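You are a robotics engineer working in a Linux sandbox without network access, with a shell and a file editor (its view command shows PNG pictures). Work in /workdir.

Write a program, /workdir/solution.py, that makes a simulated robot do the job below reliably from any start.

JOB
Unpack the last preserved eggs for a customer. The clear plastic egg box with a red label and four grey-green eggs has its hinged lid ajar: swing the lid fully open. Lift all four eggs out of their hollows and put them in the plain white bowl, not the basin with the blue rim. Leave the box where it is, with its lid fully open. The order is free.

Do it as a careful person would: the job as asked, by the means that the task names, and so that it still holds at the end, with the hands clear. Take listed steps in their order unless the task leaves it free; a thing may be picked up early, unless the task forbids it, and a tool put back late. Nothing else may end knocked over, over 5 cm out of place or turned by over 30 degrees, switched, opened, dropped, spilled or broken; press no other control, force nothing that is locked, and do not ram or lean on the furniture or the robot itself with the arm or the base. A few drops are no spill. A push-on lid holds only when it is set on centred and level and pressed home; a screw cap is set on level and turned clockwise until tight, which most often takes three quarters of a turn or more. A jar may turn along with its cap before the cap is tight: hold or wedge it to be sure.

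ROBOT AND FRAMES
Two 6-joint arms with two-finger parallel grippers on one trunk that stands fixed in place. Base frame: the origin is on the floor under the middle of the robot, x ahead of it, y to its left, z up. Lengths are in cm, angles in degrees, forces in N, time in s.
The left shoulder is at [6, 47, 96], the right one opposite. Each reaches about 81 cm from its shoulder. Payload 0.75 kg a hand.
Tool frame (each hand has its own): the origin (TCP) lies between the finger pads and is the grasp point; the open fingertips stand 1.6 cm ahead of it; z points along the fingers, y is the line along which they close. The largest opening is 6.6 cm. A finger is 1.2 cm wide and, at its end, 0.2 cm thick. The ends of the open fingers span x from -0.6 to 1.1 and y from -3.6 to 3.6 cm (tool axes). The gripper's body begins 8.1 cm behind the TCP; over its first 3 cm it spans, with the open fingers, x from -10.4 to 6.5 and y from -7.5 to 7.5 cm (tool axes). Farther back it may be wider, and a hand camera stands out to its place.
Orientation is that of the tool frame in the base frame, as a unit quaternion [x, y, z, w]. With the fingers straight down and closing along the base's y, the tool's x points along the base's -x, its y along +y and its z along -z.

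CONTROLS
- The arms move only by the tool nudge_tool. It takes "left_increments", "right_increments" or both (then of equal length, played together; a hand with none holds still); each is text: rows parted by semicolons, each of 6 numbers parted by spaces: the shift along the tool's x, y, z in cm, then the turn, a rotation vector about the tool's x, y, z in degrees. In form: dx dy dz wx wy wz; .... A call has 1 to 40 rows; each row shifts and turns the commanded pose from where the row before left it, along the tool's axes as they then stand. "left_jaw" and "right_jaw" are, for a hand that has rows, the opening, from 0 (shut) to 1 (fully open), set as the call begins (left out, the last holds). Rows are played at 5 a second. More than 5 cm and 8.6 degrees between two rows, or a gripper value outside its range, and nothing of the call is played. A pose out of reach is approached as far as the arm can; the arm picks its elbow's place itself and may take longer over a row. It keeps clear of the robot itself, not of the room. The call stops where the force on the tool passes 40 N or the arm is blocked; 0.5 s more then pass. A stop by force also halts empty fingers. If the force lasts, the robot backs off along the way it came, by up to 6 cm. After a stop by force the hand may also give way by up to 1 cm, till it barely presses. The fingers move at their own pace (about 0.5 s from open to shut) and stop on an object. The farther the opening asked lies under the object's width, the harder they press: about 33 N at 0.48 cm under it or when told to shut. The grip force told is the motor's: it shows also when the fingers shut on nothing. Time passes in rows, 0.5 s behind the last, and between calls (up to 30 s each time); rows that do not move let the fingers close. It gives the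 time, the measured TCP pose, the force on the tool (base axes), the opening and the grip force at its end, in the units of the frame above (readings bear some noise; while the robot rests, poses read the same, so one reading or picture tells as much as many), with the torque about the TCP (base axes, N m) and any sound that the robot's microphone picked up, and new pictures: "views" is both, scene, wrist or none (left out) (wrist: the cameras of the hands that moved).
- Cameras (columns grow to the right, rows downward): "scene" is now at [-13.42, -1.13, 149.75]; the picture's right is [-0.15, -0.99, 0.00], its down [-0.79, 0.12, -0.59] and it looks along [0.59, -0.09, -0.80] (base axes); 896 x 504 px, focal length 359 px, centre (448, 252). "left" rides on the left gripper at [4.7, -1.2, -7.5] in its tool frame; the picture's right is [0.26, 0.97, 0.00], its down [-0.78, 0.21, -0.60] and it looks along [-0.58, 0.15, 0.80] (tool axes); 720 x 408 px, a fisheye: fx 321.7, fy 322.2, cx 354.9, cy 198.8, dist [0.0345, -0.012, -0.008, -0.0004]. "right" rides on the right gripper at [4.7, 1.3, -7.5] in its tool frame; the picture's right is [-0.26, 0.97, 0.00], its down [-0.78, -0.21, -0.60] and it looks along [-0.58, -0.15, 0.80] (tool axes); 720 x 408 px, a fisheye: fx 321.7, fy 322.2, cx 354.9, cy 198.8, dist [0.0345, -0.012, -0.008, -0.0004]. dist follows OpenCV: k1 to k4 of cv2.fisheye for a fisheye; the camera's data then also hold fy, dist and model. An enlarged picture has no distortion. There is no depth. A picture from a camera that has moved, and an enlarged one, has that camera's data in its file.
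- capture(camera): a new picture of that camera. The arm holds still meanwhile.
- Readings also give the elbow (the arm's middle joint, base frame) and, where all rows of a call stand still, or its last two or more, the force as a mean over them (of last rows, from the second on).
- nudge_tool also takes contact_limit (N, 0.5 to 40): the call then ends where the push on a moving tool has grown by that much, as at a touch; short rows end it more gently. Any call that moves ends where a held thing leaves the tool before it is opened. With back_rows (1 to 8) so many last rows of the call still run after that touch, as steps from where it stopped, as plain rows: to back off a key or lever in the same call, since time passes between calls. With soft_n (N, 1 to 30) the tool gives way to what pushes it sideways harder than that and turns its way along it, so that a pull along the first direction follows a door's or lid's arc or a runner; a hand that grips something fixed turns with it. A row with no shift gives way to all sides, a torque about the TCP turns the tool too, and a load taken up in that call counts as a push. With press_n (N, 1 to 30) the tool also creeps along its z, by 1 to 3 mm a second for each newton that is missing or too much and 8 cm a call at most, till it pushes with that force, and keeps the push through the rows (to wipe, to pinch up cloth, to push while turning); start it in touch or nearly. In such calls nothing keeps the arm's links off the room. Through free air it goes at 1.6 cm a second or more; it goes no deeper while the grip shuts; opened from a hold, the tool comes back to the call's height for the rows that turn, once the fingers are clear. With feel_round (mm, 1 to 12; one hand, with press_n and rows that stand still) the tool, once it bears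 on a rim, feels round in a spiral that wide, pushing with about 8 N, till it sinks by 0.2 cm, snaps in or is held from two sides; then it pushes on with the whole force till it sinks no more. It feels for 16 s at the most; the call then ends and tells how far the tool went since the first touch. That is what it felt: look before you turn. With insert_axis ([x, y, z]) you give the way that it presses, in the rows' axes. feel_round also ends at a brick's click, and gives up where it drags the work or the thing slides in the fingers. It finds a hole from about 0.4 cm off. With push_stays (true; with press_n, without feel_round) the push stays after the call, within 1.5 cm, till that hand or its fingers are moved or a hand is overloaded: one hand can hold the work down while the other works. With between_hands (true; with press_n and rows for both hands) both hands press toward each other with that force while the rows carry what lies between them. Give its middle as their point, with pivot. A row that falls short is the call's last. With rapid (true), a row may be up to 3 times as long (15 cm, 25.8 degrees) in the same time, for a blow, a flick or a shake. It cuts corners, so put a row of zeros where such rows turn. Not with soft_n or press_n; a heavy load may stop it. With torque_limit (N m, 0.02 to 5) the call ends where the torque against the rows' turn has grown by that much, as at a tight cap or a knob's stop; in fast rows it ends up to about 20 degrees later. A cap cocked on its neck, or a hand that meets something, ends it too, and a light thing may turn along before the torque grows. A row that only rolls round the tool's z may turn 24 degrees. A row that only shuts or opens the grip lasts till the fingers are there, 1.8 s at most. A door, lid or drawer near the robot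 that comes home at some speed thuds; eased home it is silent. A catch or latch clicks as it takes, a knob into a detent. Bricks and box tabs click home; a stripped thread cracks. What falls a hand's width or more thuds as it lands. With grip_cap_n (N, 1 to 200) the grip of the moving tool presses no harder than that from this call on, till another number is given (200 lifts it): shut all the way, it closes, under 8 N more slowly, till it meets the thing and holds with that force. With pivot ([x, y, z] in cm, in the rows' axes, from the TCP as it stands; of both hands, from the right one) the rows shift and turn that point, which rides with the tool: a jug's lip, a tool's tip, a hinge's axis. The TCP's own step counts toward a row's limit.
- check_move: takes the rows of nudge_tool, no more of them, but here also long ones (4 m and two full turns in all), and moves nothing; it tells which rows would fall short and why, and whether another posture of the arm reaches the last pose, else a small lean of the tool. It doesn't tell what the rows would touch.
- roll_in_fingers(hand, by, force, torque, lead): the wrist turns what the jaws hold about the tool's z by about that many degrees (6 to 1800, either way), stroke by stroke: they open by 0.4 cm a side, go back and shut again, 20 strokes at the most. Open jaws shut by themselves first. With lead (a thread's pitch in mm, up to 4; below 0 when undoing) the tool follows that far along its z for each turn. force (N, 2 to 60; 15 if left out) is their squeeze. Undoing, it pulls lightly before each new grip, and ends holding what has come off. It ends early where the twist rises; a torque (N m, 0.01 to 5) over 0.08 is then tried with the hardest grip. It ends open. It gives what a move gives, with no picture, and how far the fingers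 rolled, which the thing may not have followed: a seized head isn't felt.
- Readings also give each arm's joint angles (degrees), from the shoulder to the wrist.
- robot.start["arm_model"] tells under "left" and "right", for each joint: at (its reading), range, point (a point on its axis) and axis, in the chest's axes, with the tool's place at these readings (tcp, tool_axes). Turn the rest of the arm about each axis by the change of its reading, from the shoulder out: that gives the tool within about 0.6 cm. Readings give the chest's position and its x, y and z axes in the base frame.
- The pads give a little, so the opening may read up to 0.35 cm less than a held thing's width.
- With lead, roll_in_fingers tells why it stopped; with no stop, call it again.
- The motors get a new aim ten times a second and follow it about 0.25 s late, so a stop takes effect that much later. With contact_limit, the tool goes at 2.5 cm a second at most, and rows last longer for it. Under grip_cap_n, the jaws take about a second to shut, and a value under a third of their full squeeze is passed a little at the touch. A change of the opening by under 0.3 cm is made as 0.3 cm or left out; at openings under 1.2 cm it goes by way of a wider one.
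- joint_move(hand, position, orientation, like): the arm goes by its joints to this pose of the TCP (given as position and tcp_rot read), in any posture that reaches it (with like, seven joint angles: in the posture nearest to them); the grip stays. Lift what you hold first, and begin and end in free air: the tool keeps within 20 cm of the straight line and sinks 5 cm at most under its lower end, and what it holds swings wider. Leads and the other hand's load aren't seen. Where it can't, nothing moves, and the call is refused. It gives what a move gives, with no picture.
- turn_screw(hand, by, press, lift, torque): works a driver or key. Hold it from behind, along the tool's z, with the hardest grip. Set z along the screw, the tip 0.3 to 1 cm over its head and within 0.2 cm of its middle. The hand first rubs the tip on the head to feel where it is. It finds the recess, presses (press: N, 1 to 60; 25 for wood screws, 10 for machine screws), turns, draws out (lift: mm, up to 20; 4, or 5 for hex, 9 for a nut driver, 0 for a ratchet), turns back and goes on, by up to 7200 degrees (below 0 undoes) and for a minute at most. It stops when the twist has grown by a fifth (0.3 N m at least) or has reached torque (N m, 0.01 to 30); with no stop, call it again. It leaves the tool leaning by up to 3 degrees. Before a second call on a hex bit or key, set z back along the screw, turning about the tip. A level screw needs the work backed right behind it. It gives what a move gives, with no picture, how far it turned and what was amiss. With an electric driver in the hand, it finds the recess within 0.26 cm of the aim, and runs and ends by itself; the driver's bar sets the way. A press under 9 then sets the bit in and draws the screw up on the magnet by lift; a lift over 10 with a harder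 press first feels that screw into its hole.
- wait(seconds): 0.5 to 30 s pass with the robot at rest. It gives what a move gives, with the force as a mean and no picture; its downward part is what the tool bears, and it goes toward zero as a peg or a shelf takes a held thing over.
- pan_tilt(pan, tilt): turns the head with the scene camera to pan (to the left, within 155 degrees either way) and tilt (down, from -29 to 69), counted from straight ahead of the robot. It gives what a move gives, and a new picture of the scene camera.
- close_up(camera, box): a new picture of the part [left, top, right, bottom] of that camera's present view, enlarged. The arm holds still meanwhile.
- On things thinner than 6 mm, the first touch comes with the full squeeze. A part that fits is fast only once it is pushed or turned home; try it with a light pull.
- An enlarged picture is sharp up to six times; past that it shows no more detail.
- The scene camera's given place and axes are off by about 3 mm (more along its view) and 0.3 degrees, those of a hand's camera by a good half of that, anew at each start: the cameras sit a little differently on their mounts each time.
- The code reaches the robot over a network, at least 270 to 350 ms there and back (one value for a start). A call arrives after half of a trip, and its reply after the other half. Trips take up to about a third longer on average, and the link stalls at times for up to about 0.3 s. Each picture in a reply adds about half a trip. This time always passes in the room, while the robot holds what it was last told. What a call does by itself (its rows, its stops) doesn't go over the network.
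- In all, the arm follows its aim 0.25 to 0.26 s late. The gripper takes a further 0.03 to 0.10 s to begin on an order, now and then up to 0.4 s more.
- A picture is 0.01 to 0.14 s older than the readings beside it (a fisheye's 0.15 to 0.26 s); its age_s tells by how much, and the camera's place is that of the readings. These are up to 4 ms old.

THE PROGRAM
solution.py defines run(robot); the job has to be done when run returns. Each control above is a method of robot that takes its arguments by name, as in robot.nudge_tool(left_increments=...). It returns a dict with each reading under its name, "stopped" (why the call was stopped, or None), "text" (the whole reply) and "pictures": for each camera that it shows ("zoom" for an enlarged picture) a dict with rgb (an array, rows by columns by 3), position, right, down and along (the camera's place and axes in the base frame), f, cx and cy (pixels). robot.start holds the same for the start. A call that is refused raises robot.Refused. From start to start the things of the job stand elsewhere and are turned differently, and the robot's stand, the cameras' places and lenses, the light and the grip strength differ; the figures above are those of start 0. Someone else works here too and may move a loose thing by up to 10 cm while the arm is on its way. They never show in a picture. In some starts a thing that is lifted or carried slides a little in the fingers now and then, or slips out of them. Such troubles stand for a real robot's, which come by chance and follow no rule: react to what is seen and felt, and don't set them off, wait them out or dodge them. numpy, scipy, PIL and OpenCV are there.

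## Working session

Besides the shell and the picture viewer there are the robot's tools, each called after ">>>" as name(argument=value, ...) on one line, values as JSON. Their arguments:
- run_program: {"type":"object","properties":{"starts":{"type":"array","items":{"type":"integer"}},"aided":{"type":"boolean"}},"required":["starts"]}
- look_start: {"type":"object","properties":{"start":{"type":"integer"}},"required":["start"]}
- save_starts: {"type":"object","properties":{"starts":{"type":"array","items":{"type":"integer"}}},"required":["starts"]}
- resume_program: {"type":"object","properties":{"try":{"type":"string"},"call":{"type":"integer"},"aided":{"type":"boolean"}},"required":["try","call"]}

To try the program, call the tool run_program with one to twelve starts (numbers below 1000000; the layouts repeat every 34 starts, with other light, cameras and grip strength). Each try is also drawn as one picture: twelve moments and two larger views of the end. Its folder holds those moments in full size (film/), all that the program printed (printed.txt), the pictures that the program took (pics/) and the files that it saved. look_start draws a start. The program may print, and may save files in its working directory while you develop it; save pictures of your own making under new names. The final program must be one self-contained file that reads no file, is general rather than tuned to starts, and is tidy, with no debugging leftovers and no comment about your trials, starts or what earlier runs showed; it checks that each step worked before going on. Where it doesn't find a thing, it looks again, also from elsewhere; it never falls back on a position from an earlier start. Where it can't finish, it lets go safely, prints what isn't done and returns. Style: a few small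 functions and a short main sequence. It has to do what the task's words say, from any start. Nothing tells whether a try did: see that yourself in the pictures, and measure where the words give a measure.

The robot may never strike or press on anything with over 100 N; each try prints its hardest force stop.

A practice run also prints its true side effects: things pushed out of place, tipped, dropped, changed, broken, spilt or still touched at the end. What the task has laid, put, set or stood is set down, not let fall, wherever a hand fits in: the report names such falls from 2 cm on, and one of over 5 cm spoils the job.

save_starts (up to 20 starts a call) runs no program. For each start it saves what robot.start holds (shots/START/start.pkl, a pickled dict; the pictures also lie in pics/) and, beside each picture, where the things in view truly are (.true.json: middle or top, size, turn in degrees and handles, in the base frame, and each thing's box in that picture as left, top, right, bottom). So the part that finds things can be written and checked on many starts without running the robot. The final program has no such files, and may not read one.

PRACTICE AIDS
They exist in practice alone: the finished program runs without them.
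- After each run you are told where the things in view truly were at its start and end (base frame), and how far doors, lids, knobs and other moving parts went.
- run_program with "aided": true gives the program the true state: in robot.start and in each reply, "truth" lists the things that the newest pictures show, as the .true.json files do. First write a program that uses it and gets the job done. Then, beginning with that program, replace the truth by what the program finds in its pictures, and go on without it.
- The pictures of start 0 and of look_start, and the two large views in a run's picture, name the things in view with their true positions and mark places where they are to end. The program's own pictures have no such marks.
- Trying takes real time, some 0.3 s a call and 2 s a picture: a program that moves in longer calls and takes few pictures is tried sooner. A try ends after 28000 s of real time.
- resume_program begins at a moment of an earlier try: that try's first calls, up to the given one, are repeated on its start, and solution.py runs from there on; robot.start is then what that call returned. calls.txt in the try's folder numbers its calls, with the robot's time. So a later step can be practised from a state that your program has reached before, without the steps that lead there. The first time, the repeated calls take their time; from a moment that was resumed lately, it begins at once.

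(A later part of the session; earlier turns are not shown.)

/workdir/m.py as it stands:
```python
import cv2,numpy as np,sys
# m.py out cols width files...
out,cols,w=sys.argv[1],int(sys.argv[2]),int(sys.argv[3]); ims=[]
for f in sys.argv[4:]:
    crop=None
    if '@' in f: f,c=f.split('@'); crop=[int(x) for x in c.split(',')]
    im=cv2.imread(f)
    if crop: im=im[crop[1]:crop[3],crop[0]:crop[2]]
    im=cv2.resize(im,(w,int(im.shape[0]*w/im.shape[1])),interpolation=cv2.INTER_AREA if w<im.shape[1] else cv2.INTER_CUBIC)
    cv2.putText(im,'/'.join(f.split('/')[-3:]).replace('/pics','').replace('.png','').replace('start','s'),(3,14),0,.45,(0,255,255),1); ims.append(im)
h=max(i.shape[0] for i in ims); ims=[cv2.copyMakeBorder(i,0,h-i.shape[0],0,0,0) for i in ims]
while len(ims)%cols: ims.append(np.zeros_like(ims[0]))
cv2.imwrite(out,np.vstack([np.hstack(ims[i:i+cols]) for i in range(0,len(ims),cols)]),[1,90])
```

>>> run_program(starts=[3071,3072,3073,3074,3075,3076,3077,3078,3079,3080,3081,3082])

```text
start 3071: the program ran to its end; ended at 426 s after 222 calls; force stops 0; side effects: none; picture: runs/032_start3071/film.png
truly, at the start (base frame, cm): large egg box lid middle [49.8, 16.9, 92.2], turned to 23.6 degrees (shut 0.0, open 170.0); large preserved egg middle [45.6, 16.9, 87.5], turned -91.0 degrees; noodle bowl middle [55.4, -21.0, 89.2], turned 171.0 degrees; large preserved egg middle [45.7, 11.5, 87.5], turned 90.0 degrees; large preserved egg middle [45.7, 6.1, 87.5], turned -90.0 degrees; large preserved egg middle [51.4, 11.5, 87.5], turned 90.0 degrees; sweet rice cracker pack middle [48.6, 38.1, 89.2], turned -88.0 degrees; large egg box middle [48.5, 16.9, 86.4], turned -90.0 degrees; sweet rice cracker pack middle [48.4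, 38.3, 86.7], turned -92.0 degrees; white tray middle [51.6, 43.5, 88.7], turned -89.0 degrees; sweet rice cracker pack middle [57.4, 38.6, 88.4], turned -86.0 degrees; sweet rice cracker pack middle [58.4, 38.6, 86.2], turned -89.0 degrees; bottle cap middle [71.5, 37.4, 105.3], turned -78.0 degrees; bottle cap middle [71.3, 44.1, 105.3], turned -112.0 degrees; milk tea bottle middle [71.5, 37.4, 95.4], turned -78.0 degrees; one key middle [69.6, 16.4, 89.6], slid to -0.0 (shut 0.0, open 0.2)
truly, at the end (base frame, cm): large egg box lid middle [61.1, 17.0, 86.4], turned to 170.0 degrees (shut 0.0, open 170.0); large preserved egg middle [55.3, -17.3, 90.4], turned 89.0 degrees; noodle bowl middle [55.4, -21.0, 89.2], turned 171.0 degrees; large preserved egg middle [55.2, -24.8, 90.3], turned 107.0 degrees; large preserved egg middle [52.6, -21.0, 89.1], turned -177.0 degrees; large preserved egg middle [57.3, -21.0, 88.2], turned 96.0 degrees; sweet rice cracker pack middle [48.6, 38.1, 89.2], turned -88.0 degrees; sweet rice cracker pack middle [48.4, 38.3, 86.7], turned -92.0 degrees; white tray middle [51.6, 43.5, 88.7], turned -89.0 degrees; milk biscuit roll middle [47.6, 67.1, 92.5], turned -90.0 degrees; milk biscuit roll middle [47.8, 63.7, 87.9], turned -90.0 degrees; sweet rice cracker pack middle [46.9, 74.8, 95.1], turned -168.0 degrees; sweet rice cracker pack middle [57.4, 38.6, 88.4], turned -86.0 degrees; egg cake pack middle [46.2, 74.6, 92.3], turned -88.0 degrees; milk biscuit roll middle [47.2, 70.5, 87.9], turned -90.0 degrees; sweet rice cracker pack middle [58.4, 38.6, 86.2], turned -89.0 degrees
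truly, parts that move: large egg box lid turns from 0 (shut) to 170 (open) degrees: 23.6 at the start, 23.6 to 170 on the way, 170 at the end; one key slides from 0 (shut) to 2 (open) mm: -0 at the start, -0 to -0 on the way, -0 at the end; cash drawer slides from 0 (shut) to 330 (open) mm: 0 at the start, 0 to 0 on the way, 0 at the end; two key slides from 0 (shut) to 2 (open) mm: -0 at the start, -0 to -0 on the way, -0 at the end; three key slides from 0 (shut) to 2 (open) mm: -0 at the start, -0 to -0 on the way, -0 at the end; four key slides from 0 (shut) to 2 (open) mm: -0 at the start, -0 to -0 on the way, -0 at the end; five key slides from 0 (shut) to 2 (open) mm: -0 at the start, -0 to -0 on the way, -0 at the end; seven key slides from 0 (shut) to 2 (open) mm: -0 at the start, -0 to -0 on the way, -0 at the end

start 3072: the program ran to its end; ended at 429 s after 226 calls; force stops 0; side effects: none; picture: runs/032_start3072/film.png
truly, at the start (base frame, cm): large egg box lid middle [44.8, 11.9, 92.2], turned to 23.6 degrees (shut 0.0, open 170.0); large preserved egg middle [40.6, 11.9, 87.5], turned -91.0 degrees; noodle bowl middle [46.1, -19.2, 89.2], turned 81.0 degrees; large preserved egg middle [40.7, 6.5, 87.5], turned 90.0 degrees; large preserved egg middle [40.7, 1.1, 87.5], turned -90.0 degrees; large preserved egg middle [46.4, 6.5, 87.5], turned 90.0 degrees; large egg box middle [43.5, 11.9, 86.4], turned -90.0 degrees; sweet rice cracker pack middle [43.6, 33.1, 89.2], turned -88.0 degrees; sweet rice cracker pack middle [43.4, 33.3, 86.7], turned -92.0 degrees; white tray middle [46.6, 38.5, 88.7], turned -89.0 degrees; sweet rice cracker pack middle [52.4, 33.6, 88.4], turned -86.0 degrees; reset key middle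 [64.6, 2.0, 89.6], slid to -0.0 (shut 0.0, open 0.2); add key middle [64.6, 4.4, 89.6], slid to -0.0 (shut 0.0, open 0.2); three key middle [64.6, 6.7, 89.6], slid to -0.0 (shut 0.0, open 0.2); tare key middle [66.6, 2.0, 90.4], slid to -0.0 (shut 0.0, open 0.2)
truly, at the end (base frame, cm): large egg box lid middle [56.3, 12.3, 86.4], turned to 170.0 degrees (shut 0.0, open 170.0); large preserved egg middle [46.8, -15.5, 90.3], turned -78.0 degrees; noodle bowl middle [46.1, -19.2, 89.2], turned 81.0 degrees; large preserved egg middle [45.2, -22.7, 90.1], turned 84.0 degrees; large preserved egg middle [43.6, -18.5, 89.0], turned 170.0 degrees; large preserved egg middle [48.0, -19.5, 88.2], turned 83.0 degrees; milk biscuit roll middle [42.6, 62.1, 92.5], turned -90.0 degrees; sweet rice cracker pack middle [43.6, 33.1, 89.2], turned -88.0 degrees; white tray middle [46.6, 38.5, 88.7], turned -89.0 degrees; milk biscuit roll middle [42.8, 58.7, 87.9], turned -90.0 degrees; sweet rice cracker pack middle [43.4, 33.3, 86.7], turned -92.0 degrees; sweet rice cracker pack middle [41.9, 69.8, 95.1], turned -168.0 degrees; egg cake pack middle [41.2, 69.6, 92.3], turned -88.0 degrees; milk biscuit roll middle [42.2, 65.5, 87.9], turned -90.0 degrees; sweet rice cracker pack middle [52.4, 33.6, 88.4], turned -86.0 degrees; sweet rice cracker pack middle [53.4, 33.6, 86.2], turned -89.0 degrees
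truly, parts that move: large egg box lid turns from 0 (shut) to 170 (open) degrees: 23.6 at the start, 23.6 to 170 on the way, 170 at the end; reset key slides from 0 (shut) to 2 (open) mm: -0 at the start, -0 to -0 on the way, -0 at the end; add key slides from 0 (shut) to 2 (open) mm: -0 at the start, -0 to -0 on the way, -0 at the end; three key slides from 0 (shut) to 2 (open) mm: -0 at the start, -0 to -0 on the way, -0 at the end; tare key slides from 0 (shut) to 2 (open) mm: -0 at the start, -0 to -0 on the way, -0 at the end; cash drawer slides from 0 (shut) to 330 (open) mm: 0 at the start, 0 to 0 on the way, 0 at the end; one key slides from 0 (shut) to 2 (open) mm: -0 at the start, -0 to -0 on the way, -0 at the end; two key slides from 0 (shut) to 2 (open) mm: -0 at the start, -0 to -0 on the way, -0 at the end

start 3073: the program ran to its end; ended at 408 s after 217 calls; force stops 0; side effects: none; picture: runs/032_start3073/film.png
truly, at the start (base frame, cm): large egg box lid middle [44.8, 11.9, 92.2], turned to 23.6 degrees (shut 0.0, open 170.0); large preserved egg middle [40.6, 11.9, 87.5], turned -91.0 degrees; noodle bowl middle [46.0, -22.9, 89.2], turned -27.0 degrees; large preserved egg middle [40.7, 6.4, 87.5], turned 90.0 degrees; large preserved egg middle [40.7, 1.1, 87.5], turned -90.0 degrees; large preserved egg middle [46.4, 6.4, 87.5], turned 90.0 degrees; large egg box middle [43.5, 11.9, 86.4], turned -90.0 degrees; sweet rice cracker pack middle [43.6, 33.1, 89.2], turned -88.0 degrees; sweet rice cracker pack middle [43.4, 33.3, 86.7], turned -92.0 degrees; white tray middle [46.6, 38.5, 88.7], turned -89.0 degrees; sweet rice cracker pack middle [52.4, 33.6, 88.4], turned -86.0 degrees; sweet rice cracker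 pack middle [53.4, 33.6, 86.2], turned -89.0 degrees; bottle cap middle [66.5, 32.4, 105.3], turned -78.0 degrees; one key middle [64.7, 11.4, 89.6], slid to -0.0 (shut 0.0, open 0.2); two key middle [64.7, 9.0, 89.6], slid to -0.0 (shut 0.0, open 0.2); bottle cap middle [66.3, 39.1, 105.3], turned -112.0 degrees
truly, at the end (base frame, cm): large egg box lid middle [56.4, 11.8, 86.4], turned to 170.0 degrees (shut 0.0, open 170.0); large preserved egg middle [43.3, -20.0, 90.4], turned 125.0 degrees; noodle bowl middle [46.0, -22.9, 89.2], turned -27.0 degrees; large preserved egg middle [47.9, -25.8, 89.9], turned -42.0 degrees; large preserved egg middle [43.4, -24.6, 89.4], turned -114.0 degrees; large preserved egg middle [47.0, -21.6, 88.0], turned -46.0 degrees; milk biscuit roll middle [42.6, 62.1, 92.5], turned -90.0 degrees; sweet rice cracker pack middle [43.6, 33.1, 89.2], turned -88.0 degrees; milk biscuit roll middle [42.8, 58.7, 87.9], turned -90.0 degrees; white tray middle [46.6, 38.5, 88.7], turned -89.0 degrees; sweet rice cracker pack middle [43.4, 33.3, 86.7], turned -92.0 degrees; sweet rice cracker pack middle [41.9, 69.7, 95.1], turned -168.0 degrees; egg cake pack middle [41.2, 69.6, 92.3], turned -88.0 degrees; milk biscuit roll middle [42.2, 65.5, 87.9], turned -90.0 degrees; sweet rice cracker pack middle [52.4, 33.6, 88.4], turned -86.0 degrees; sweet rice cracker pack middle [53.4, 33.6, 86.2], turned -89.0 degrees
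truly, parts that move: large egg box lid turns from 0 (shut) to 170 (open) degrees: 23.6 at the start, 23.6 to 170 on the way, 170 at the end; one key slides from 0 (shut) to 2 (open) mm: -0 at the start, -0 to -0 on the way, -0 at the end; two key slides from 0 (shut) to 2 (open) mm: -0 at the start, -0 to -0 on the way, -0 at the end; cash drawer slides from 0 (shut) to 330 (open) mm: 0 at the start, 0 to 0 on the way, 0 at the end; three key slides from 0 (shut) to 2 (open) mm: -0 at the start, -0 to -0 on the way, -0 at the end; four key slides from 0 (shut) to 2 (open) mm: -0 at the start, -0 to -0 on the way, -0 at the end; five key slides from 0 (shut) to 2 (open) mm: -0 at the start, -0 to -0 on the way, -0 at the end; seven key slides from 0 (shut) to 2 (open) mm: -0 at the start, -0 to -0 on the way, -0 at the end

start 3074: the program ran to its end; ended at 411 s after 224 calls; force stops 0; side effects: none; picture: runs/032_start3074/film.png
truly, at the start (base frame, cm): large egg box lid middle [49.8, 16.9, 92.2], turned to 23.6 degrees (shut 0.0, open 170.0); large preserved egg middle [45.6, 16.9, 87.5], turned -91.0 degrees; noodle bowl middle [51.3, -19.2, 89.2], turned -96.0 degrees; large preserved egg middle [45.7, 11.5, 87.5], turned 90.0 degrees; large preserved egg middle [45.7, 6.1, 87.5], turned -90.0 degrees; large preserved egg middle [51.4, 11.5, 87.5], turned 90.0 degrees; large egg box middle [48.5, 16.9, 86.4], turned -90.0 degrees; sweet rice cracker pack middle [48.6, 38.1, 89.2], turned -88.0 degrees; sweet rice cracker pack middle [48.4, 38.3, 86.7], turned -92.0 degrees; white tray middle [51.6, 43.5, 88.7], turned -89.0 degrees; sweet rice cracker pack middle [57.4, 38.6, 88.4], turned -86.0 degrees; sweet rice cracker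 pack middle [58.4, 38.6, 86.2], turned -89.0 degrees
truly, at the end (base frame, cm): large egg box lid middle [61.4, 17.2, 86.4], turned to 170.0 degrees (shut 0.0, open 170.0); large preserved egg middle [53.0, -22.6, 90.5], turned 117.0 degrees; noodle bowl middle [51.3, -19.2, 89.2], turned -96.0 degrees; large preserved egg middle [49.5, -16.3, 90.0], turned -64.0 degrees; large preserved egg middle [48.9, -20.8, 89.2], turned -149.0 degrees; large preserved egg middle [53.1, -18.5, 88.2], turned 49.0 degrees; sweet rice cracker pack middle [48.6, 38.1, 89.2], turned -88.0 degrees; sweet rice cracker pack middle [48.4, 38.3, 86.7], turned -92.0 degrees; white tray middle [51.6, 43.5, 88.7], turned -89.0 degrees; milk biscuit roll middle [47.6, 67.1, 92.5], turned -90.0 degrees; milk biscuit roll middle [47.8, 63.7, 87.9], turned -90.0 degrees; sweet rice cracker pack middle [46.9, 74.8, 95.1], turned -168.0 degrees; sweet rice cracker pack middle [57.4, 38.6, 88.4], turned -86.0 degrees; egg cake pack middle [46.2, 74.6, 92.3], turned -88.0 degrees; milk biscuit roll middle [47.2, 70.5, 87.9], turned -90.0 degrees; sweet rice cracker pack middle [58.4, 38.6, 86.2], turned -89.0 degrees
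truly, parts that move: large egg box lid turns from 0 (shut) to 170 (open) degrees: 23.6 at the start, 23.6 to 170 on the way, 170 at the end; one key slides from 0 (shut) to 2 (open) mm: -0 at the start, -0 to -0 on the way, -0 at the end; two key slides from 0 (shut) to 2 (open) mm: -0 at the start, -0 to -0 on the way, -0 at the end; cash drawer slides from 0 (shut) to 330 (open) mm: 0 at the start, 0 to 0 on the way, 0 at the end; three key slides from 0 (shut) to 2 (open) mm: -0 at the start, -0 to -0 on the way, -0 at the end; four key slides from 0 (shut) to 2 (open) mm: -0 at the start, -0 to -0 on the way, -0 at the end; five key slides from 0 (shut) to 2 (open) mm: -0 at the start, -0 to -0 on the way, -0 at the end; seven key slides from 0 (shut) to 2 (open) mm: -0 at the start, -0 to -0 on the way, -0 at the end

start 3075: the program ran to its end; ended at 417 s after 218 calls; force stops 0; side effects: none; picture: runs/032_start3075/film.png
truly, at the start (base frame, cm): large egg box lid middle [44.8, 16.9, 92.2], turned to 23.6 degrees (shut 0.0, open 170.0); large preserved egg middle [40.6, 16.9, 87.5], turned -91.0 degrees; noodle bowl middle [42.9, -21.6, 89.2], turned 83.0 degrees; large preserved egg middle [40.7, 11.5, 87.5], turned 90.0 degrees; large preserved egg middle [40.7, 6.1, 87.5], turned -90.0 degrees; large preserved egg middle [46.4, 11.5, 87.5], turned 90.0 degrees; large egg box middle [43.5, 16.9, 86.4], turned -90.0 degrees; sweet rice cracker pack middle [43.6, 38.1, 89.2], turned -88.0 degrees; sweet rice cracker pack middle [43.4, 38.3, 86.7], turned -92.0 degrees; sweet rice cracker pack middle [52.4, 38.6, 88.4], turned -86.0 degrees; white tray middle [46.6, 43.5, 88.7], turned -89.0 degrees; sweet rice cracker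 pack middle [53.4, 38.6, 86.2], turned -89.0 degrees; one key middle [64.6, 16.4, 89.6], slid to -0.0 (shut 0.0, open 0.2); two key middle [64.6, 14.1, 89.6], slid to -0.0 (shut 0.0, open 0.2); three key middle [64.6, 11.7, 89.6], slid to -0.0 (shut 0.0, open 0.2); add key middle [64.6, 9.4, 89.6], slid to -0.0 (shut 0.0, open 0.2)
truly, at the end (base frame, cm): large egg box lid middle [56.2, 16.9, 86.4], turned to 170.0 degrees (shut 0.0, open 170.0); large preserved egg middle [43.4, -17.9, 90.3], turned 94.0 degrees; noodle bowl middle [42.9, -21.6, 89.2], turned 83.0 degrees; large preserved egg middle [42.4, -25.2, 90.2], turned 88.0 degrees; large preserved egg middle [45.4, -21.8, 88.8], turned 173.0 degrees; large preserved egg middle [40.9, -21.3, 88.3], turned -6.0 degrees; sweet rice cracker pack middle [43.6, 38.1, 89.2], turned -88.0 degrees; sweet rice cracker pack middle [43.4, 38.3, 86.7], turned -92.0 degrees; white tray middle [46.6, 43.5, 88.7], turned -89.0 degrees; milk biscuit roll middle [42.6, 67.1, 92.5], turned -90.0 degrees; milk biscuit roll middle [42.8, 63.7, 87.9], turned -90.0 degrees; sweet rice cracker pack middle [52.4, 38.6, 88.4], turned -86.0 degrees; sweet rice cracker pack middle [41.9, 74.8, 95.1], turned -168.0 degrees; sweet rice cracker pack middle [53.4, 38.6, 86.2], turned -89.0 degrees; egg cake pack middle [41.2, 74.6, 92.3], turned -88.0 degrees; milk biscuit roll middle [42.2, 70.5, 87.9], turned -90.0 degrees
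truly, parts that move: large egg box lid turns from 0 (shut) to 170 (open) degrees: 23.6 at the start, 23.6 to 170 on the way, 170 at the end; one key slides from 0 (shut) to 2 (open) mm: -0 at the start, -0 to -0 on the way, -0 at the end; two key slides from 0 (shut) to 2 (open) mm: -0 at the start, -0 to -0 on the way, -0 at the end; three key slides from 0 (shut) to 2 (open) mm: -0 at the start, -0 to -0 on the way, -0 at the end; add key slides from 0 (shut) to 2 (open) mm: -0 at the start, -0 to -0 on the way, -0 at the end; cash drawer slides from 0 (shut) to 330 (open) mm: 0 at the start, 0 to 0 on the way, 0 at the end; four key slides from 0 (shut) to 2 (open) mm: -0 at the start, -0 to -0 on the way, -0 at the end; five key slides from 0 (shut) to 2 (open) mm: -0 at the start, -0 to -0 on the way, -0 at the end

start 3076: the program ran to its end; ended at 437 s after 241 calls; force stops 0; side effects: none; picture: runs/032_start3076/film.png
truly, at the start (base frame, cm): large egg box lid middle [49.8, 11.9, 92.2], turned to 23.6 degrees (shut 0.0, open 170.0); large preserved egg middle [45.6, 11.9, 87.5], turned -91.0 degrees; noodle bowl middle [47.9, -29.0, 89.2], turned 89.0 degrees; large preserved egg middle [45.7, 6.5, 87.5], turned 90.0 degrees; large preserved egg middle [45.7, 1.1, 87.5], turned -90.0 degrees; large preserved egg middle [51.4, 6.5, 87.5], turned 90.0 degrees; sweet rice cracker pack middle [46.9, 69.8, 95.1], turned -168.0 degrees; egg cake pack middle [46.2, 69.6, 92.3], turned -88.0 degrees; milk biscuit roll middle [47.6, 62.1, 92.5], turned -90.0 degrees; milk biscuit roll middle [47.2, 65.5, 87.9], turned -90.0 degrees; milk biscuit roll middle [47.2, 73.2, 87.9], turned -89.0 degrees; milk biscuit roll middle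 [47.8, 58.7, 87.9], turned -90.0 degrees; sesame biscuit roll middle [47.6, 81.0, 87.9], turned -87.0 degrees; sweet rice cracker pack middle [55.8, 73.0, 95.0], turned -174.0 degrees; egg cake pack middle [56.2, 72.2, 92.3], turned 2.0 degrees; large egg box middle [48.5, 11.9, 86.4], turned -90.0 degrees
truly, at the end (base frame, cm): large egg box lid middle [61.6, 12.1, 86.4], turned to 170.0 degrees (shut 0.0, open 170.0); large preserved egg middle [43.8, -30.6, 91.0], turned -151.0 degrees; noodle bowl middle [47.7, -28.8, 89.2], turned 87.0 degrees; large preserved egg middle [50.2, -26.5, 89.9], turned 26.0 degrees; large preserved egg middle [45.6, -26.5, 89.5], turned 176.0 degrees; large preserved egg middle [48.2, -30.4, 88.1], turned 8.0 degrees; milk biscuit roll middle [47.6, 62.1, 92.5], turned -90.0 degrees; sweet rice cracker pack middle [48.6, 33.1, 89.2], turned -88.0 degrees; milk biscuit roll middle [47.8, 58.7, 87.9], turned -90.0 degrees; white tray middle [51.6, 38.5, 88.7], turned -89.0 degrees; sweet rice cracker pack middle [48.4, 33.3, 86.7], turned -92.0 degrees; sweet rice cracker pack middle [46.9, 69.8, 95.1], turned -168.0 degrees; egg cake pack middle [46.2, 69.6, 92.3], turned -88.0 degrees; milk biscuit roll middle [47.2, 65.5, 87.9], turned -90.0 degrees; sweet rice cracker pack middle [57.4, 33.6, 88.4], turned -86.0 degrees; milk biscuit roll middle [47.2, 73.2, 87.9], turned -89.0 degrees
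truly, parts that move: large egg box lid turns from 0 (shut) to 170 (open) degrees: 23.6 at the start, 23.6 to 170 on the way, 170 at the end; cash drawer slides from 0 (shut) to 330 (open) mm: 0 at the start, 0 to 0 on the way, 0 at the end; one key slides from 0 (shut) to 2 (open) mm: -0 at the start, -0 to -0 on the way, -0 at the end; two key slides from 0 (shut) to 2 (open) mm: -0 at the start, -0 to -0 on the way, -0 at the end; three key slides from 0 (shut) to 2 (open) mm: -0 at the start, -0 to -0 on the way, -0 at the end; four key slides from 0 (shut) to 2 (open) mm: -0 at the start, -0 to -0 on the way, -0 at the end; five key slides from 0 (shut) to 2 (open) mm: -0 at the start, -0 to -0 on the way, -0 at the end; seven key slides from 0 (shut) to 2 (open) mm: -0 at the start, -0 to -0 on the way, -0 at the end

start 3077: the program ran to its end; ended at 420 s after 224 calls; force stops 0; side effects: none; picture: runs/032_start3077/film.png
truly, at the start (base frame, cm): large egg box lid middle [44.8, 16.9, 92.2], turned to 23.6 degrees (shut 0.0, open 170.0); large preserved egg middle [40.6, 16.9, 87.5], turned -91.0 degrees; noodle bowl middle [43.8, -9.5, 89.2], turned 2.0 degrees; large preserved egg middle [40.7, 11.5, 87.5], turned 90.0 degrees; large preserved egg middle [40.7, 6.1, 87.5], turned -90.0 degrees; large preserved egg middle [46.4, 11.5, 87.5], turned 90.0 degrees; large egg box middle [43.5, 16.9, 86.4], turned -90.0 degrees; sweet rice cracker pack middle [43.6, 38.1, 89.2], turned -88.0 degrees; sweet rice cracker pack middle [43.4, 38.3, 86.7], turned -92.0 degrees; sweet rice cracker pack middle [52.4, 38.6, 88.4], turned -86.0 degrees; white tray middle [46.6, 43.5, 88.7], turned -89.0 degrees; sweet rice cracker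 pack middle [53.4, 38.6, 86.2], turned -89.0 degrees; bottle cap middle [66.5, 37.4, 105.3], turned -78.0 degrees; one key middle [64.6, 16.4, 89.6], slid to -0.0 (shut 0.0, open 0.2); two key middle [64.6, 14.1, 89.6], slid to -0.0 (shut 0.0, open 0.2); three key middle [64.6, 11.7, 89.6], slid to -0.0 (shut 0.0, open 0.2)
truly, at the end (base frame, cm): large egg box lid middle [56.0, 17.0, 86.4], turned to 170.0 degrees (shut 0.0, open 170.0); large preserved egg middle [41.6, -6.1, 90.6], turned 132.0 degrees; noodle bowl middle [43.8, -9.5, 89.2], turned 2.0 degrees; large preserved egg middle [45.8, -12.5, 90.0], turned -50.0 degrees; large preserved egg middle [41.4, -10.7, 89.0], turned -139.0 degrees; large preserved egg middle [45.1, -8.1, 88.2], turned 26.0 degrees; sweet rice cracker pack middle [43.6, 38.1, 89.2], turned -88.0 degrees; sweet rice cracker pack middle [43.4, 38.3, 86.7], turned -92.0 degrees; white tray middle [46.6, 43.5, 88.7], turned -89.0 degrees; milk biscuit roll middle [42.6, 67.1, 92.5], turned -90.0 degrees; milk biscuit roll middle [42.8, 63.7, 87.9], turned -90.0 degrees; sweet rice cracker pack middle [52.4, 38.6, 88.4], turned -86.0 degrees; sweet rice cracker pack middle [41.9, 74.8, 95.1], turned -168.0 degrees; sweet rice cracker pack middle [53.4, 38.6, 86.2], turned -89.0 degrees; egg cake pack middle [41.2, 74.6, 92.3], turned -88.0 degrees; milk biscuit roll middle [42.2, 70.5, 87.9], turned -90.0 degrees
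truly, parts that move: large egg box lid turns from 0 (shut) to 170 (open) degrees: 23.6 at the start, 23.6 to 170 on the way, 170 at the end; one key slides from 0 (shut) to 2 (open) mm: -0 at the start, -0 to -0 on the way, -0 at the end; two key slides from 0 (shut) to 2 (open) mm: -0 at the start, -0 to -0 on the way, -0 at the end; three key slides from 0 (shut) to 2 (open) mm: -0 at the start, -0 to -0 on the way, -0 at the end; cash drawer slides from 0 (shut) to 330 (open) mm: 0 at the start, 0 to 0 on the way, 0 at the end; four key slides from 0 (shut) to 2 (open) mm: -0 at the start, -0 to -0 on the way, -0 at the end; five key slides from 0 (shut) to 2 (open) mm: -0 at the start, -0 to -0 on the way, -0 at the end; seven key slides from 0 (shut) to 2 (open) mm: -0 at the start, -0 to -0 on the way, -0 at the end

start 3078: the program ran to its end; ended at 434 s after 231 calls; force stops 0; side effects: none; picture: runs/032_start3078/film.png
truly, at the start (base frame, cm): large egg box lid middle [49.8, 16.9, 92.2], turned to 23.6 degrees (shut 0.0, open 170.0); large preserved egg middle [45.6, 16.9, 87.5], turned -91.0 degrees; noodle bowl middle [45.7, -22.8, 89.2], turned -76.0 degrees; large preserved egg middle [45.7, 11.5, 87.5], turned 90.0 degrees; large preserved egg middle [45.7, 6.1, 87.5], turned -90.0 degrees; large preserved egg middle [51.4, 11.5, 87.5], turned 90.0 degrees; large egg box middle [48.5, 16.9, 86.4], turned -90.0 degrees; sweet rice cracker pack middle [48.6, 38.1, 89.2], turned -88.0 degrees; sweet rice cracker pack middle [48.4, 38.3, 86.7], turned -92.0 degrees; white tray middle [51.6, 43.5, 88.7], turned -89.0 degrees; sweet rice cracker pack middle [57.4, 38.6, 88.4], turned -86.0 degrees; sweet rice cracker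 pack middle [58.4, 38.6, 86.2], turned -89.0 degrees
truly, at the end (base frame, cm): large egg box lid middle [60.3, 17.7, 86.4], turned to 170.0 degrees (shut 0.0, open 170.0); large preserved egg middle [45.0, -18.9, 90.5], turned 133.0 degrees; noodle bowl middle [45.7, -22.8, 89.2], turned -77.0 degrees; large preserved egg middle [46.0, -26.3, 90.1], turned -52.0 degrees; large preserved egg middle [42.7, -22.9, 89.4], turned -108.0 degrees; large preserved egg middle [47.3, -22.2, 88.1], turned 26.0 degrees; sweet rice cracker pack middle [48.6, 38.1, 89.2], turned -88.0 degrees; sweet rice cracker pack middle [48.4, 38.3, 86.7], turned -92.0 degrees; white tray middle [51.6, 43.5, 88.7], turned -89.0 degrees; milk biscuit roll middle [47.6, 67.1, 92.5], turned -90.0 degrees; milk biscuit roll middle [47.8, 63.7, 87.9], turned -90.0 degrees; sweet rice cracker pack middle [57.4, 38.6, 88.4], turned -86.0 degrees; sweet rice cracker pack middle [46.9, 74.8, 95.1], turned -168.0 degrees; egg cake pack middle [46.2, 74.6, 92.3], turned -88.0 degrees; milk biscuit roll middle [47.2, 70.5, 87.9], turned -90.0 degrees; sweet rice cracker pack middle [58.4, 38.6, 86.2], turned -89.0 degrees
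truly, parts that move: large egg box lid turns from 0 (shut) to 170 (open) degrees: 23.6 at the start, 23.6 to 170 on the way, 170 at the end; cash drawer slides from 0 (shut) to 330 (open) mm: 0 at the start, 0 to 0 on the way, 0 at the end; one key slides from 0 (shut) to 2 (open) mm: -0 at the start, -0 to -0 on the way, -0 at the end; two key slides from 0 (shut) to 2 (open) mm: -0 at the start, -0 to -0 on the way, -0 at the end; three key slides from 0 (shut) to 2 (open) mm: -0 at the start, -0 to -0 on the way, -0 at the end; four key slides from 0 (shut) to 2 (open) mm: -0 at the start, -0 to -0 on the way, -0 at the end; five key slides from 0 (shut) to 2 (open) mm: -0 at the start, -0 to -0 on the way, -0 at the end; seven key slides from 0 (shut) to 2 (open) mm: -0 at the start, -0 to -0 on the way, -0 at the end

start 3079: the program ran to its end; ended at 407 s after 220 calls; force stops 0; side effects: none; picture: runs/032_start3079/film.png
truly, at the start (base frame, cm): large egg box lid middle [44.8, 21.9, 92.2], turned to 23.6 degrees (shut 0.0, open 170.0); large preserved egg middle [40.6, 21.9, 87.5], turned -91.0 degrees; noodle bowl middle [47.0, -13.4, 89.2], turned -83.0 degrees; large preserved egg middle [40.7, 16.5, 87.5], turned 90.0 degrees; large preserved egg middle [40.7, 11.1, 87.5], turned -90.0 degrees; large preserved egg middle [46.4, 16.5, 87.5], turned 90.0 degrees; sweet rice cracker pack middle [43.6, 43.1, 89.2], turned -88.0 degrees; sweet rice cracker pack middle [43.4, 43.3, 86.7], turned -92.0 degrees; large egg box middle [43.5, 21.9, 86.4], turned -90.0 degrees; white tray middle [46.6, 48.5, 88.7], turned -89.0 degrees; sweet rice cracker pack middle [52.4, 43.6, 88.4], turned -86.0 degrees; sweet rice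 cracker pack middle [53.4, 43.6, 86.2], turned -89.0 degrees; bottle cap middle [66.5, 42.4, 105.3], turned -78.0 degrees; bottle cap middle [66.3, 49.1, 105.3], turned -112.0 degrees; milk tea bottle middle [66.5, 42.4, 95.4], turned -78.0 degrees; one key middle [64.6, 21.4, 89.6], slid to -0.0 (shut 0.0, open 0.2)
truly, at the end (base frame, cm): large egg box lid middle [55.8, 22.3, 86.4], turned to 170.0 degrees (shut 0.0, open 170.0); large preserved egg middle [43.7, -11.4, 90.7], turned 140.0 degrees; noodle bowl middle [47.0, -13.4, 89.2], turned -83.0 degrees; large preserved egg middle [49.8, -15.4, 89.9], turned -33.0 degrees; large preserved egg middle [45.1, -15.6, 89.3], turned -90.0 degrees; large preserved egg middle [47.7, -11.7, 88.2], turned -54.0 degrees; sweet rice cracker pack middle [43.6, 43.1, 89.2], turned -88.0 degrees; sweet rice cracker pack middle [43.4, 43.3, 86.7], turned -92.0 degrees; white tray middle [46.6, 48.5, 88.7], turned -89.0 degrees; sweet rice cracker pack middle [52.4, 43.6, 88.4], turned -86.0 degrees; milk biscuit roll middle [42.6, 72.1, 92.5], turned -90.0 degrees; milk biscuit roll middle [42.8, 68.7, 87.9], turned -90.0 degrees; sweet rice cracker pack middle [53.4, 43.6, 86.2], turned -89.0 degrees; large egg box middle [42.7, 22.1, 86.8], turned -89.0 degrees; bottle cap middle [66.3, 49.1, 105.3], turned -112.0 degrees; bottle cap middle [66.5, 42.4, 105.3], turned -78.0 degrees
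truly, parts that move: large egg box lid turns from 0 (shut) to 170 (open) degrees: 23.6 at the start, 23.6 to 170 on the way, 170 at the end; one key slides from 0 (shut) to 2 (open) mm: -0 at the start, -0 to -0 on the way, -0 at the end; cash drawer slides from 0 (shut) to 330 (open) mm: 0 at the start, 0 to 0 on the way, 0 at the end; two key slides from 0 (shut) to 2 (open) mm: -0 at the start, -0 to -0 on the way, -0 at the end; three key slides from 0 (shut) to 2 (open) mm: -0 at the start, -0 to -0 on the way, -0 at the end; four key slides from 0 (shut) to 2 (open) mm: -0 at the start, -0 to -0 on the way, -0 at the end; five key slides from 0 (shut) to 2 (open) mm: -0 at the start, -0 to -0 on the way, -0 at the end; seven key slides from 0 (shut) to 2 (open) mm: -0 at the start, -0 to -0 on the way, -0 at the end

start 3080: the program ran to its end; ended at 415 s after 222 calls; force stops 0; side effects: none; picture: runs/032_start3080/film.png
truly, at the start (base frame, cm): large egg box lid middle [49.8, 11.9, 92.2], turned to 23.6 degrees (shut 0.0, open 170.0); large preserved egg middle [45.6, 11.9, 87.5], turned -91.0 degrees; noodle bowl middle [52.2, -18.7, 89.2], turned 144.0 degrees; large preserved egg middle [45.7, 6.5, 87.5], turned 90.0 degrees; large preserved egg middle [45.7, 1.1, 87.5], turned -90.0 degrees; large preserved egg middle [51.4, 6.5, 87.5], turned 90.0 degrees; large egg box middle [48.5, 11.9, 86.4], turned -90.0 degrees; sweet rice cracker pack middle [48.6, 33.1, 89.2], turned -88.0 degrees; sweet rice cracker pack middle [48.4, 33.3, 86.7], turned -92.0 degrees; white tray middle [51.6, 38.5, 88.7], turned -89.0 degrees; sweet rice cracker pack middle [57.4, 33.6, 88.4], turned -86.0 degrees
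truly, at the end (base frame, cm): large egg box lid middle [61.4, 11.9, 86.4], turned to 170.0 degrees (shut 0.0, open 170.0); large preserved egg middle [51.3, -15.0, 90.4], turned 101.0 degrees; noodle bowl middle [52.2, -18.7, 89.2], turned 144.0 degrees; large preserved egg middle [52.8, -22.4, 90.2], turned -81.0 degrees; large preserved egg middle [49.5, -19.2, 89.1], turned -163.0 degrees; large preserved egg middle [54.0, -18.3, 88.2], turned -105.0 degrees; milk biscuit roll middle [47.6, 62.1, 92.5], turned -90.0 degrees; sweet rice cracker pack middle [48.6, 33.1, 89.2], turned -88.0 degrees; milk biscuit roll middle [47.8, 58.7, 87.9], turned -90.0 degrees; white tray middle [51.6, 38.5, 88.7], turned -89.0 degrees; sweet rice cracker pack middle [46.9, 69.8, 95.1], turned -168.0 degrees; sweet rice cracker pack middle [48.4, 33.3, 86.7], turned -92.0 degrees; egg cake pack middle [46.2, 69.6, 92.3], turned -88.0 degrees; milk biscuit roll middle [47.2, 65.5, 87.9], turned -90.0 degrees; sweet rice cracker pack middle [57.4, 33.6, 88.4], turned -86.0 degrees; milk biscuit roll middle [47.2, 73.2, 87.9], turned -89.0 degrees
truly, parts that move: large egg box lid turns from 0 (shut) to 170 (open) degrees: 23.6 at the start, 23.6 to 170 on the way, 170 at the end; cash drawer slides from 0 (shut) to 330 (open) mm: 0 at the start, 0 to 0 on the way, 0 at the end; one key slides from 0 (shut) to 2 (open) mm: -0 at the start, -0 to -0 on the way, -0 at the end; two key slides from 0 (shut) to 2 (open) mm: -0 at the start, -0 to -0 on the way, -0 at the end; three key slides from 0 (shut) to 2 (open) mm: -0 at the start, -0 to -0 on the way, -0 at the end; four key slides from 0 (shut) to 2 (open) mm: -0 at the start, -0 to -0 on the way, -0 at the end; five key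 slides from 0 (shut) to 2 (open) mm: -0 at the start, -0 to -0 on the way, -0 at the end; seven key slides from 0 (shut) to 2 (open) mm: -0 at the start, -0 to -0 on the way, -0 at the end

start 3081: the program ran to its end; ended at 420 s after 224 calls; force stops 0; side effects: none; picture: runs/032_start3081/film.png
truly, at the start (base frame, cm): large egg box lid middle [49.8, 16.9, 92.2], turned to 23.6 degrees (shut 0.0, open 170.0); large preserved egg middle [45.6, 16.9, 87.5], turned -91.0 degrees; noodle bowl middle [51.5, -23.5, 89.2], turned 143.0 degrees; large preserved egg middle [45.7, 11.4, 87.5], turned 90.0 degrees; large preserved egg middle [45.7, 6.0, 87.5], turned -90.0 degrees; large preserved egg middle [51.4, 11.4, 87.5], turned 90.0 degrees; large egg box middle [48.5, 16.9, 86.4], turned -90.0 degrees; sweet rice cracker pack middle [48.6, 38.1, 89.2], turned -88.0 degrees; sweet rice cracker pack middle [48.4, 38.3, 86.7], turned -92.0 degrees; white tray middle [51.6, 43.5, 88.7], turned -89.0 degrees; sweet rice cracker pack middle [57.4, 38.6, 88.4], turned -86.0 degrees; sweet rice cracker pack middle [58.4, 38.6, 86.2], turned -89.0 degrees
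truly, at the end (base frame, cm): large egg box lid middle [61.2, 17.2, 86.4], turned to 170.0 degrees (shut 0.0, open 170.0); large preserved egg middle [48.6, -21.0, 90.5], turned 141.0 degrees; noodle bowl middle [51.5, -23.5, 89.2], turned 143.0 degrees; large preserved egg middle [54.4, -25.8, 90.2], turned -29.0 degrees; large preserved egg middle [49.7, -25.6, 89.1], turned -103.0 degrees; large preserved egg middle [52.6, -21.9, 88.2], turned -14.0 degrees; sweet rice cracker pack middle [48.6, 38.1, 89.2], turned -88.0 degrees; sweet rice cracker pack middle [48.4, 38.3, 86.7], turned -92.0 degrees; white tray middle [51.6, 43.5, 88.7], turned -89.0 degrees; milk biscuit roll middle [47.6, 67.1, 92.5], turned -90.0 degrees; milk biscuit roll middle [47.8, 63.7, 87.9], turned -90.0 degrees; sweet rice cracker pack middle [57.4, 38.6, 88.4], turned -86.0 degrees; sweet rice cracker pack middle [46.9, 74.7, 95.1], turned -168.0 degrees; egg cake pack middle [46.2, 74.6, 92.3], turned -88.0 degrees; milk biscuit roll middle [47.2, 70.5, 87.9], turned -90.0 degrees; sweet rice cracker pack middle [58.4, 38.6, 86.2], turned -89.0 degrees
truly, parts that move: large egg box lid turns from 0 (shut) to 170 (open) degrees: 23.6 at the start, 23.6 to 170 on the way, 170 at the end; cash drawer slides from 0 (shut) to 330 (open) mm: 0 at the start, 0 to 0 on the way, 0 at the end; one key slides from 0 (shut) to 2 (open) mm: -0 at the start, -0 to -0 on the way, -0 at the end; two key slides from 0 (shut) to 2 (open) mm: -0 at the start, -0 to -0 on the way, -0 at the end; three key slides from 0 (shut) to 2 (open) mm: -0 at the start, -0 to -0 on the way, -0 at the end; four key slides from 0 (shut) to 2 (open) mm: -0 at the start, -0 to -0 on the way, -0 at the end; five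 key slides from 0 (shut) to 2 (open) mm: -0 at the start, -0 to -0 on the way, -0 at the end; seven key slides from 0 (shut) to 2 (open) mm: -0 at the start, -0 to -0 on the way, -0 at the end

start 3082: the program ran to its end; ended at 423 s after 218 calls; force stops 0; side effects: none; picture: runs/032_start3082/film.png
truly, at the start (base frame, cm): large egg box lid middle [39.8, 16.9, 92.2], turned to 23.6 degrees (shut 0.0, open 170.0); large preserved egg middle [35.6, 16.9, 87.5], turned -91.0 degrees; noodle bowl middle [41.8, -17.6, 89.2], turned -30.0 degrees; large preserved egg middle [35.7, 11.4, 87.5], turned 90.0 degrees; large preserved egg middle [35.7, 6.1, 87.5], turned -90.0 degrees; large preserved egg middle [41.4, 11.4, 87.5], turned 90.0 degrees; large egg box middle [38.5, 16.9, 86.4], turned -90.0 degrees; sweet rice cracker pack middle [38.6, 38.1, 89.2], turned -88.0 degrees; sweet rice cracker pack middle [38.4, 38.3, 86.7], turned -92.0 degrees; sweet rice cracker pack middle [47.4, 38.6, 88.4], turned -86.0 degrees; white tray middle [41.6, 43.5, 88.7], turned -89.0 degrees; bottle cap middle [61.5, 37.4, 105.3], turned -78.0 degrees; sweet rice cracker pack middle [48.4, 38.6, 86.2], turned -89.0 degrees; one key middle [59.7, 16.4, 89.6], slid to -0.0 (shut 0.0, open 0.2); two key middle [59.7, 14.0, 89.6], slid to -0.0 (shut 0.0, open 0.2); three key middle [59.7, 11.7, 89.6], slid to -0.0 (shut 0.0, open 0.2)
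truly, at the end (base frame, cm): large egg box lid middle [50.5, 17.2, 86.4], turned to 170.0 degrees (shut 0.0, open 170.0); large preserved egg middle [45.7, -18.2, 90.8], turned -171.0 degrees; noodle bowl middle [41.6, -17.2, 89.2], turned -33.0 degrees; large preserved egg middle [38.3, -16.4, 89.9], turned -9.0 degrees; large preserved egg middle [41.3, -20.0, 89.2], turned -77.0 degrees; large preserved egg middle [42.7, -15.5, 88.2], turned 19.0 degrees; sweet rice cracker pack middle [38.6, 38.1, 89.2], turned -88.0 degrees; white tray middle [41.6, 43.5, 88.7], turned -89.0 degrees; sweet rice cracker pack middle [38.4, 38.3, 86.7], turned -92.0 degrees; milk biscuit roll middle [37.6, 67.1, 92.5], turned -90.0 degrees; sweet rice cracker pack middle [47.4, 38.6, 88.4], turned -86.0 degrees; milk biscuit roll middle [37.8, 63.7, 87.9], turned -90.0 degrees; bottle cap middle [61.3, 44.1, 105.3], turned -112.0 degrees; sweet rice cracker pack middle [48.4, 38.6, 86.2], turned -89.0 degrees; sweet rice cracker pack middle [36.9, 74.7, 95.1], turned -168.0 degrees; bottle cap middle [61.5, 37.4, 105.3], turned -78.0 degrees
truly, parts that move: large egg box lid turns from 0 (shut) to 170 (open) degrees: 23.6 at the start, 23.6 to 170 on the way, 170 at the end; one key slides from 0 (shut) to 2 (open) mm: -0 at the start, -0 to -0 on the way, -0 at the end; two key slides from 0 (shut) to 2 (open) mm: -0 at the start, -0 to -0 on the way, -0 at the end; three key slides from 0 (shut) to 2 (open) mm: -0 at the start, -0 to -0 on the way, -0 at the end; cash drawer slides from 0 (shut) to 330 (open) mm: 0 at the start, 0 to 0 on the way, 0 at the end; four key slides from 0 (shut) to 2 (open) mm: -0 at the start, -0 to -0 on the way, -0 at the end; five key slides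 from 0 (shut) to 2 (open) mm: -0 at the start, -0 to -0 on the way, -0 at the end; seven key slides from 0 (shut) to 2 (open) mm: -0 at the start, -0 to -0 on the way, -0 at the end
```

```bash
cd /workdir && for d in runs/032_*; do echo "$d: $(cat $d/printed.txt | tr '\n' '|')"; done; ls runs/032_start3079 runs/032_start3079/film; ls runs/032_start3079/pics | tail -12
```

```text
runs/032_start3071: 
runs/032_start3072: 
runs/032_start3073: 
runs/032_start3074: 
runs/032_start3075: 
runs/032_start3076: 
runs/032_start3077: 
runs/032_start3078: 
runs/032_start3079: 
runs/032_start3080: 
runs/032_start3081: 
runs/032_start3082: 
runs/032_start3079:
calls.txt
film
film.png
pics
printed.txt
solution.py

runs/032_start3079/film:
00_0s.png
01_14s.png
02_47s.png
03_72s.png
04_99s.png
05_130s.png
06_166s.png
07_217s.png
08_270s.png
09_308s.png
10_400s.png
11_407s.png
249_right.json
249_right.png
251_scene.json
251_scene.png
252_scene.json
252_scene.png
253_zoom.json
253_zoom.png
254_scene.json
254_scene.png
255_zoom.json
255_zoom.png
```

View /workdir/runs/032_start3079/film.png

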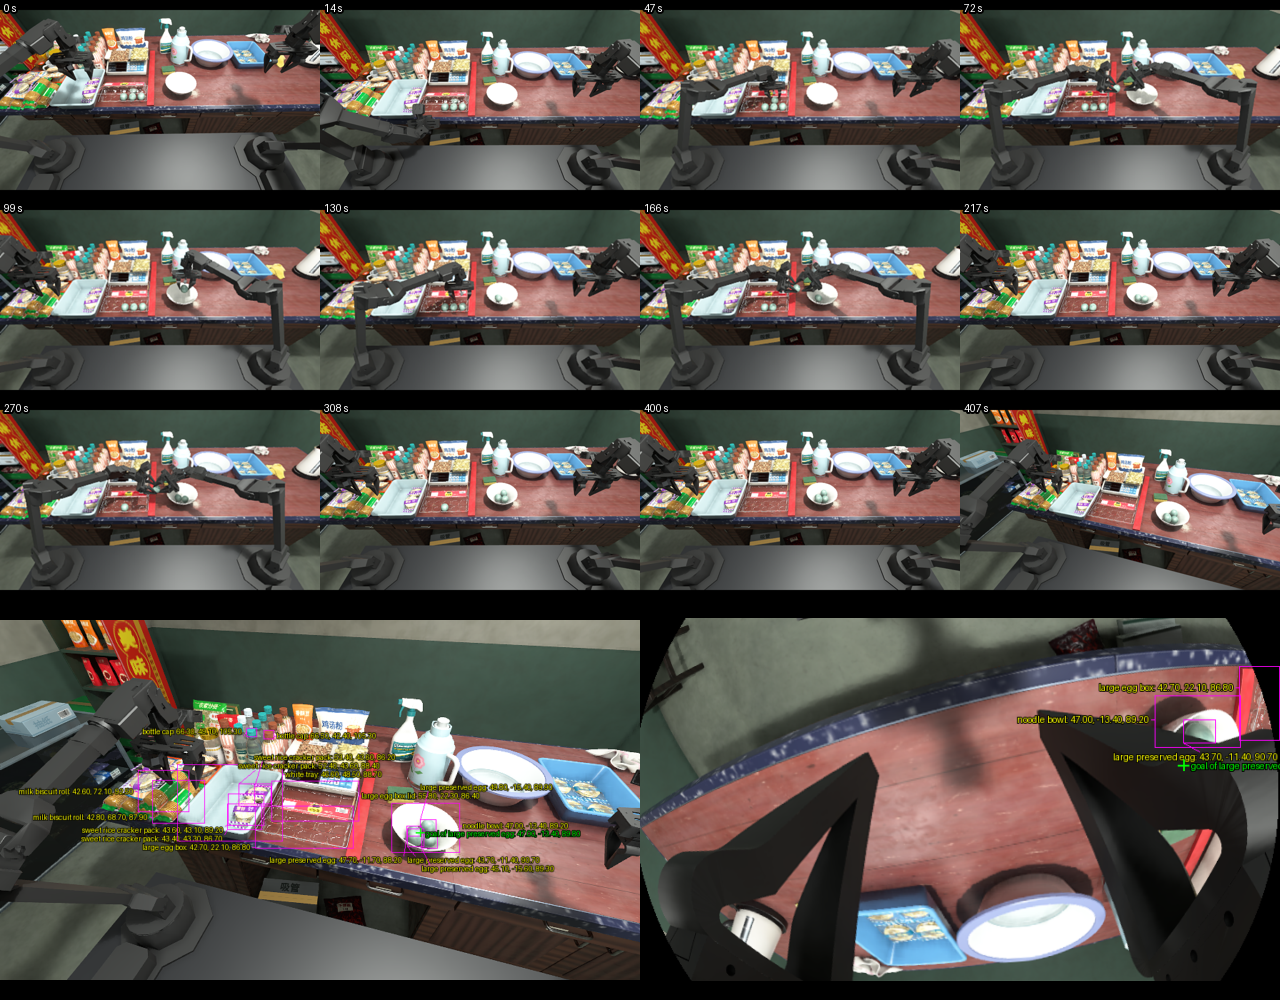

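```bash
cd /workdir && Z=""; R=""; for d in runs/032_*; do Z="$Z $(ls $d/pics/*_zoom.png | tail -1)"; R="$R $(ls $d/pics/*_right.png | tail -1)"; done; python m.py /tmp/final_zoom.png 3 520 $Z; python m.py /tmp/final_right.png 3 520 $R; for d in runs/032_*; do cmp $d/solution.py solution.py && echo -n "same "; done
```

```text
same same same same same same same same same same same same 
```

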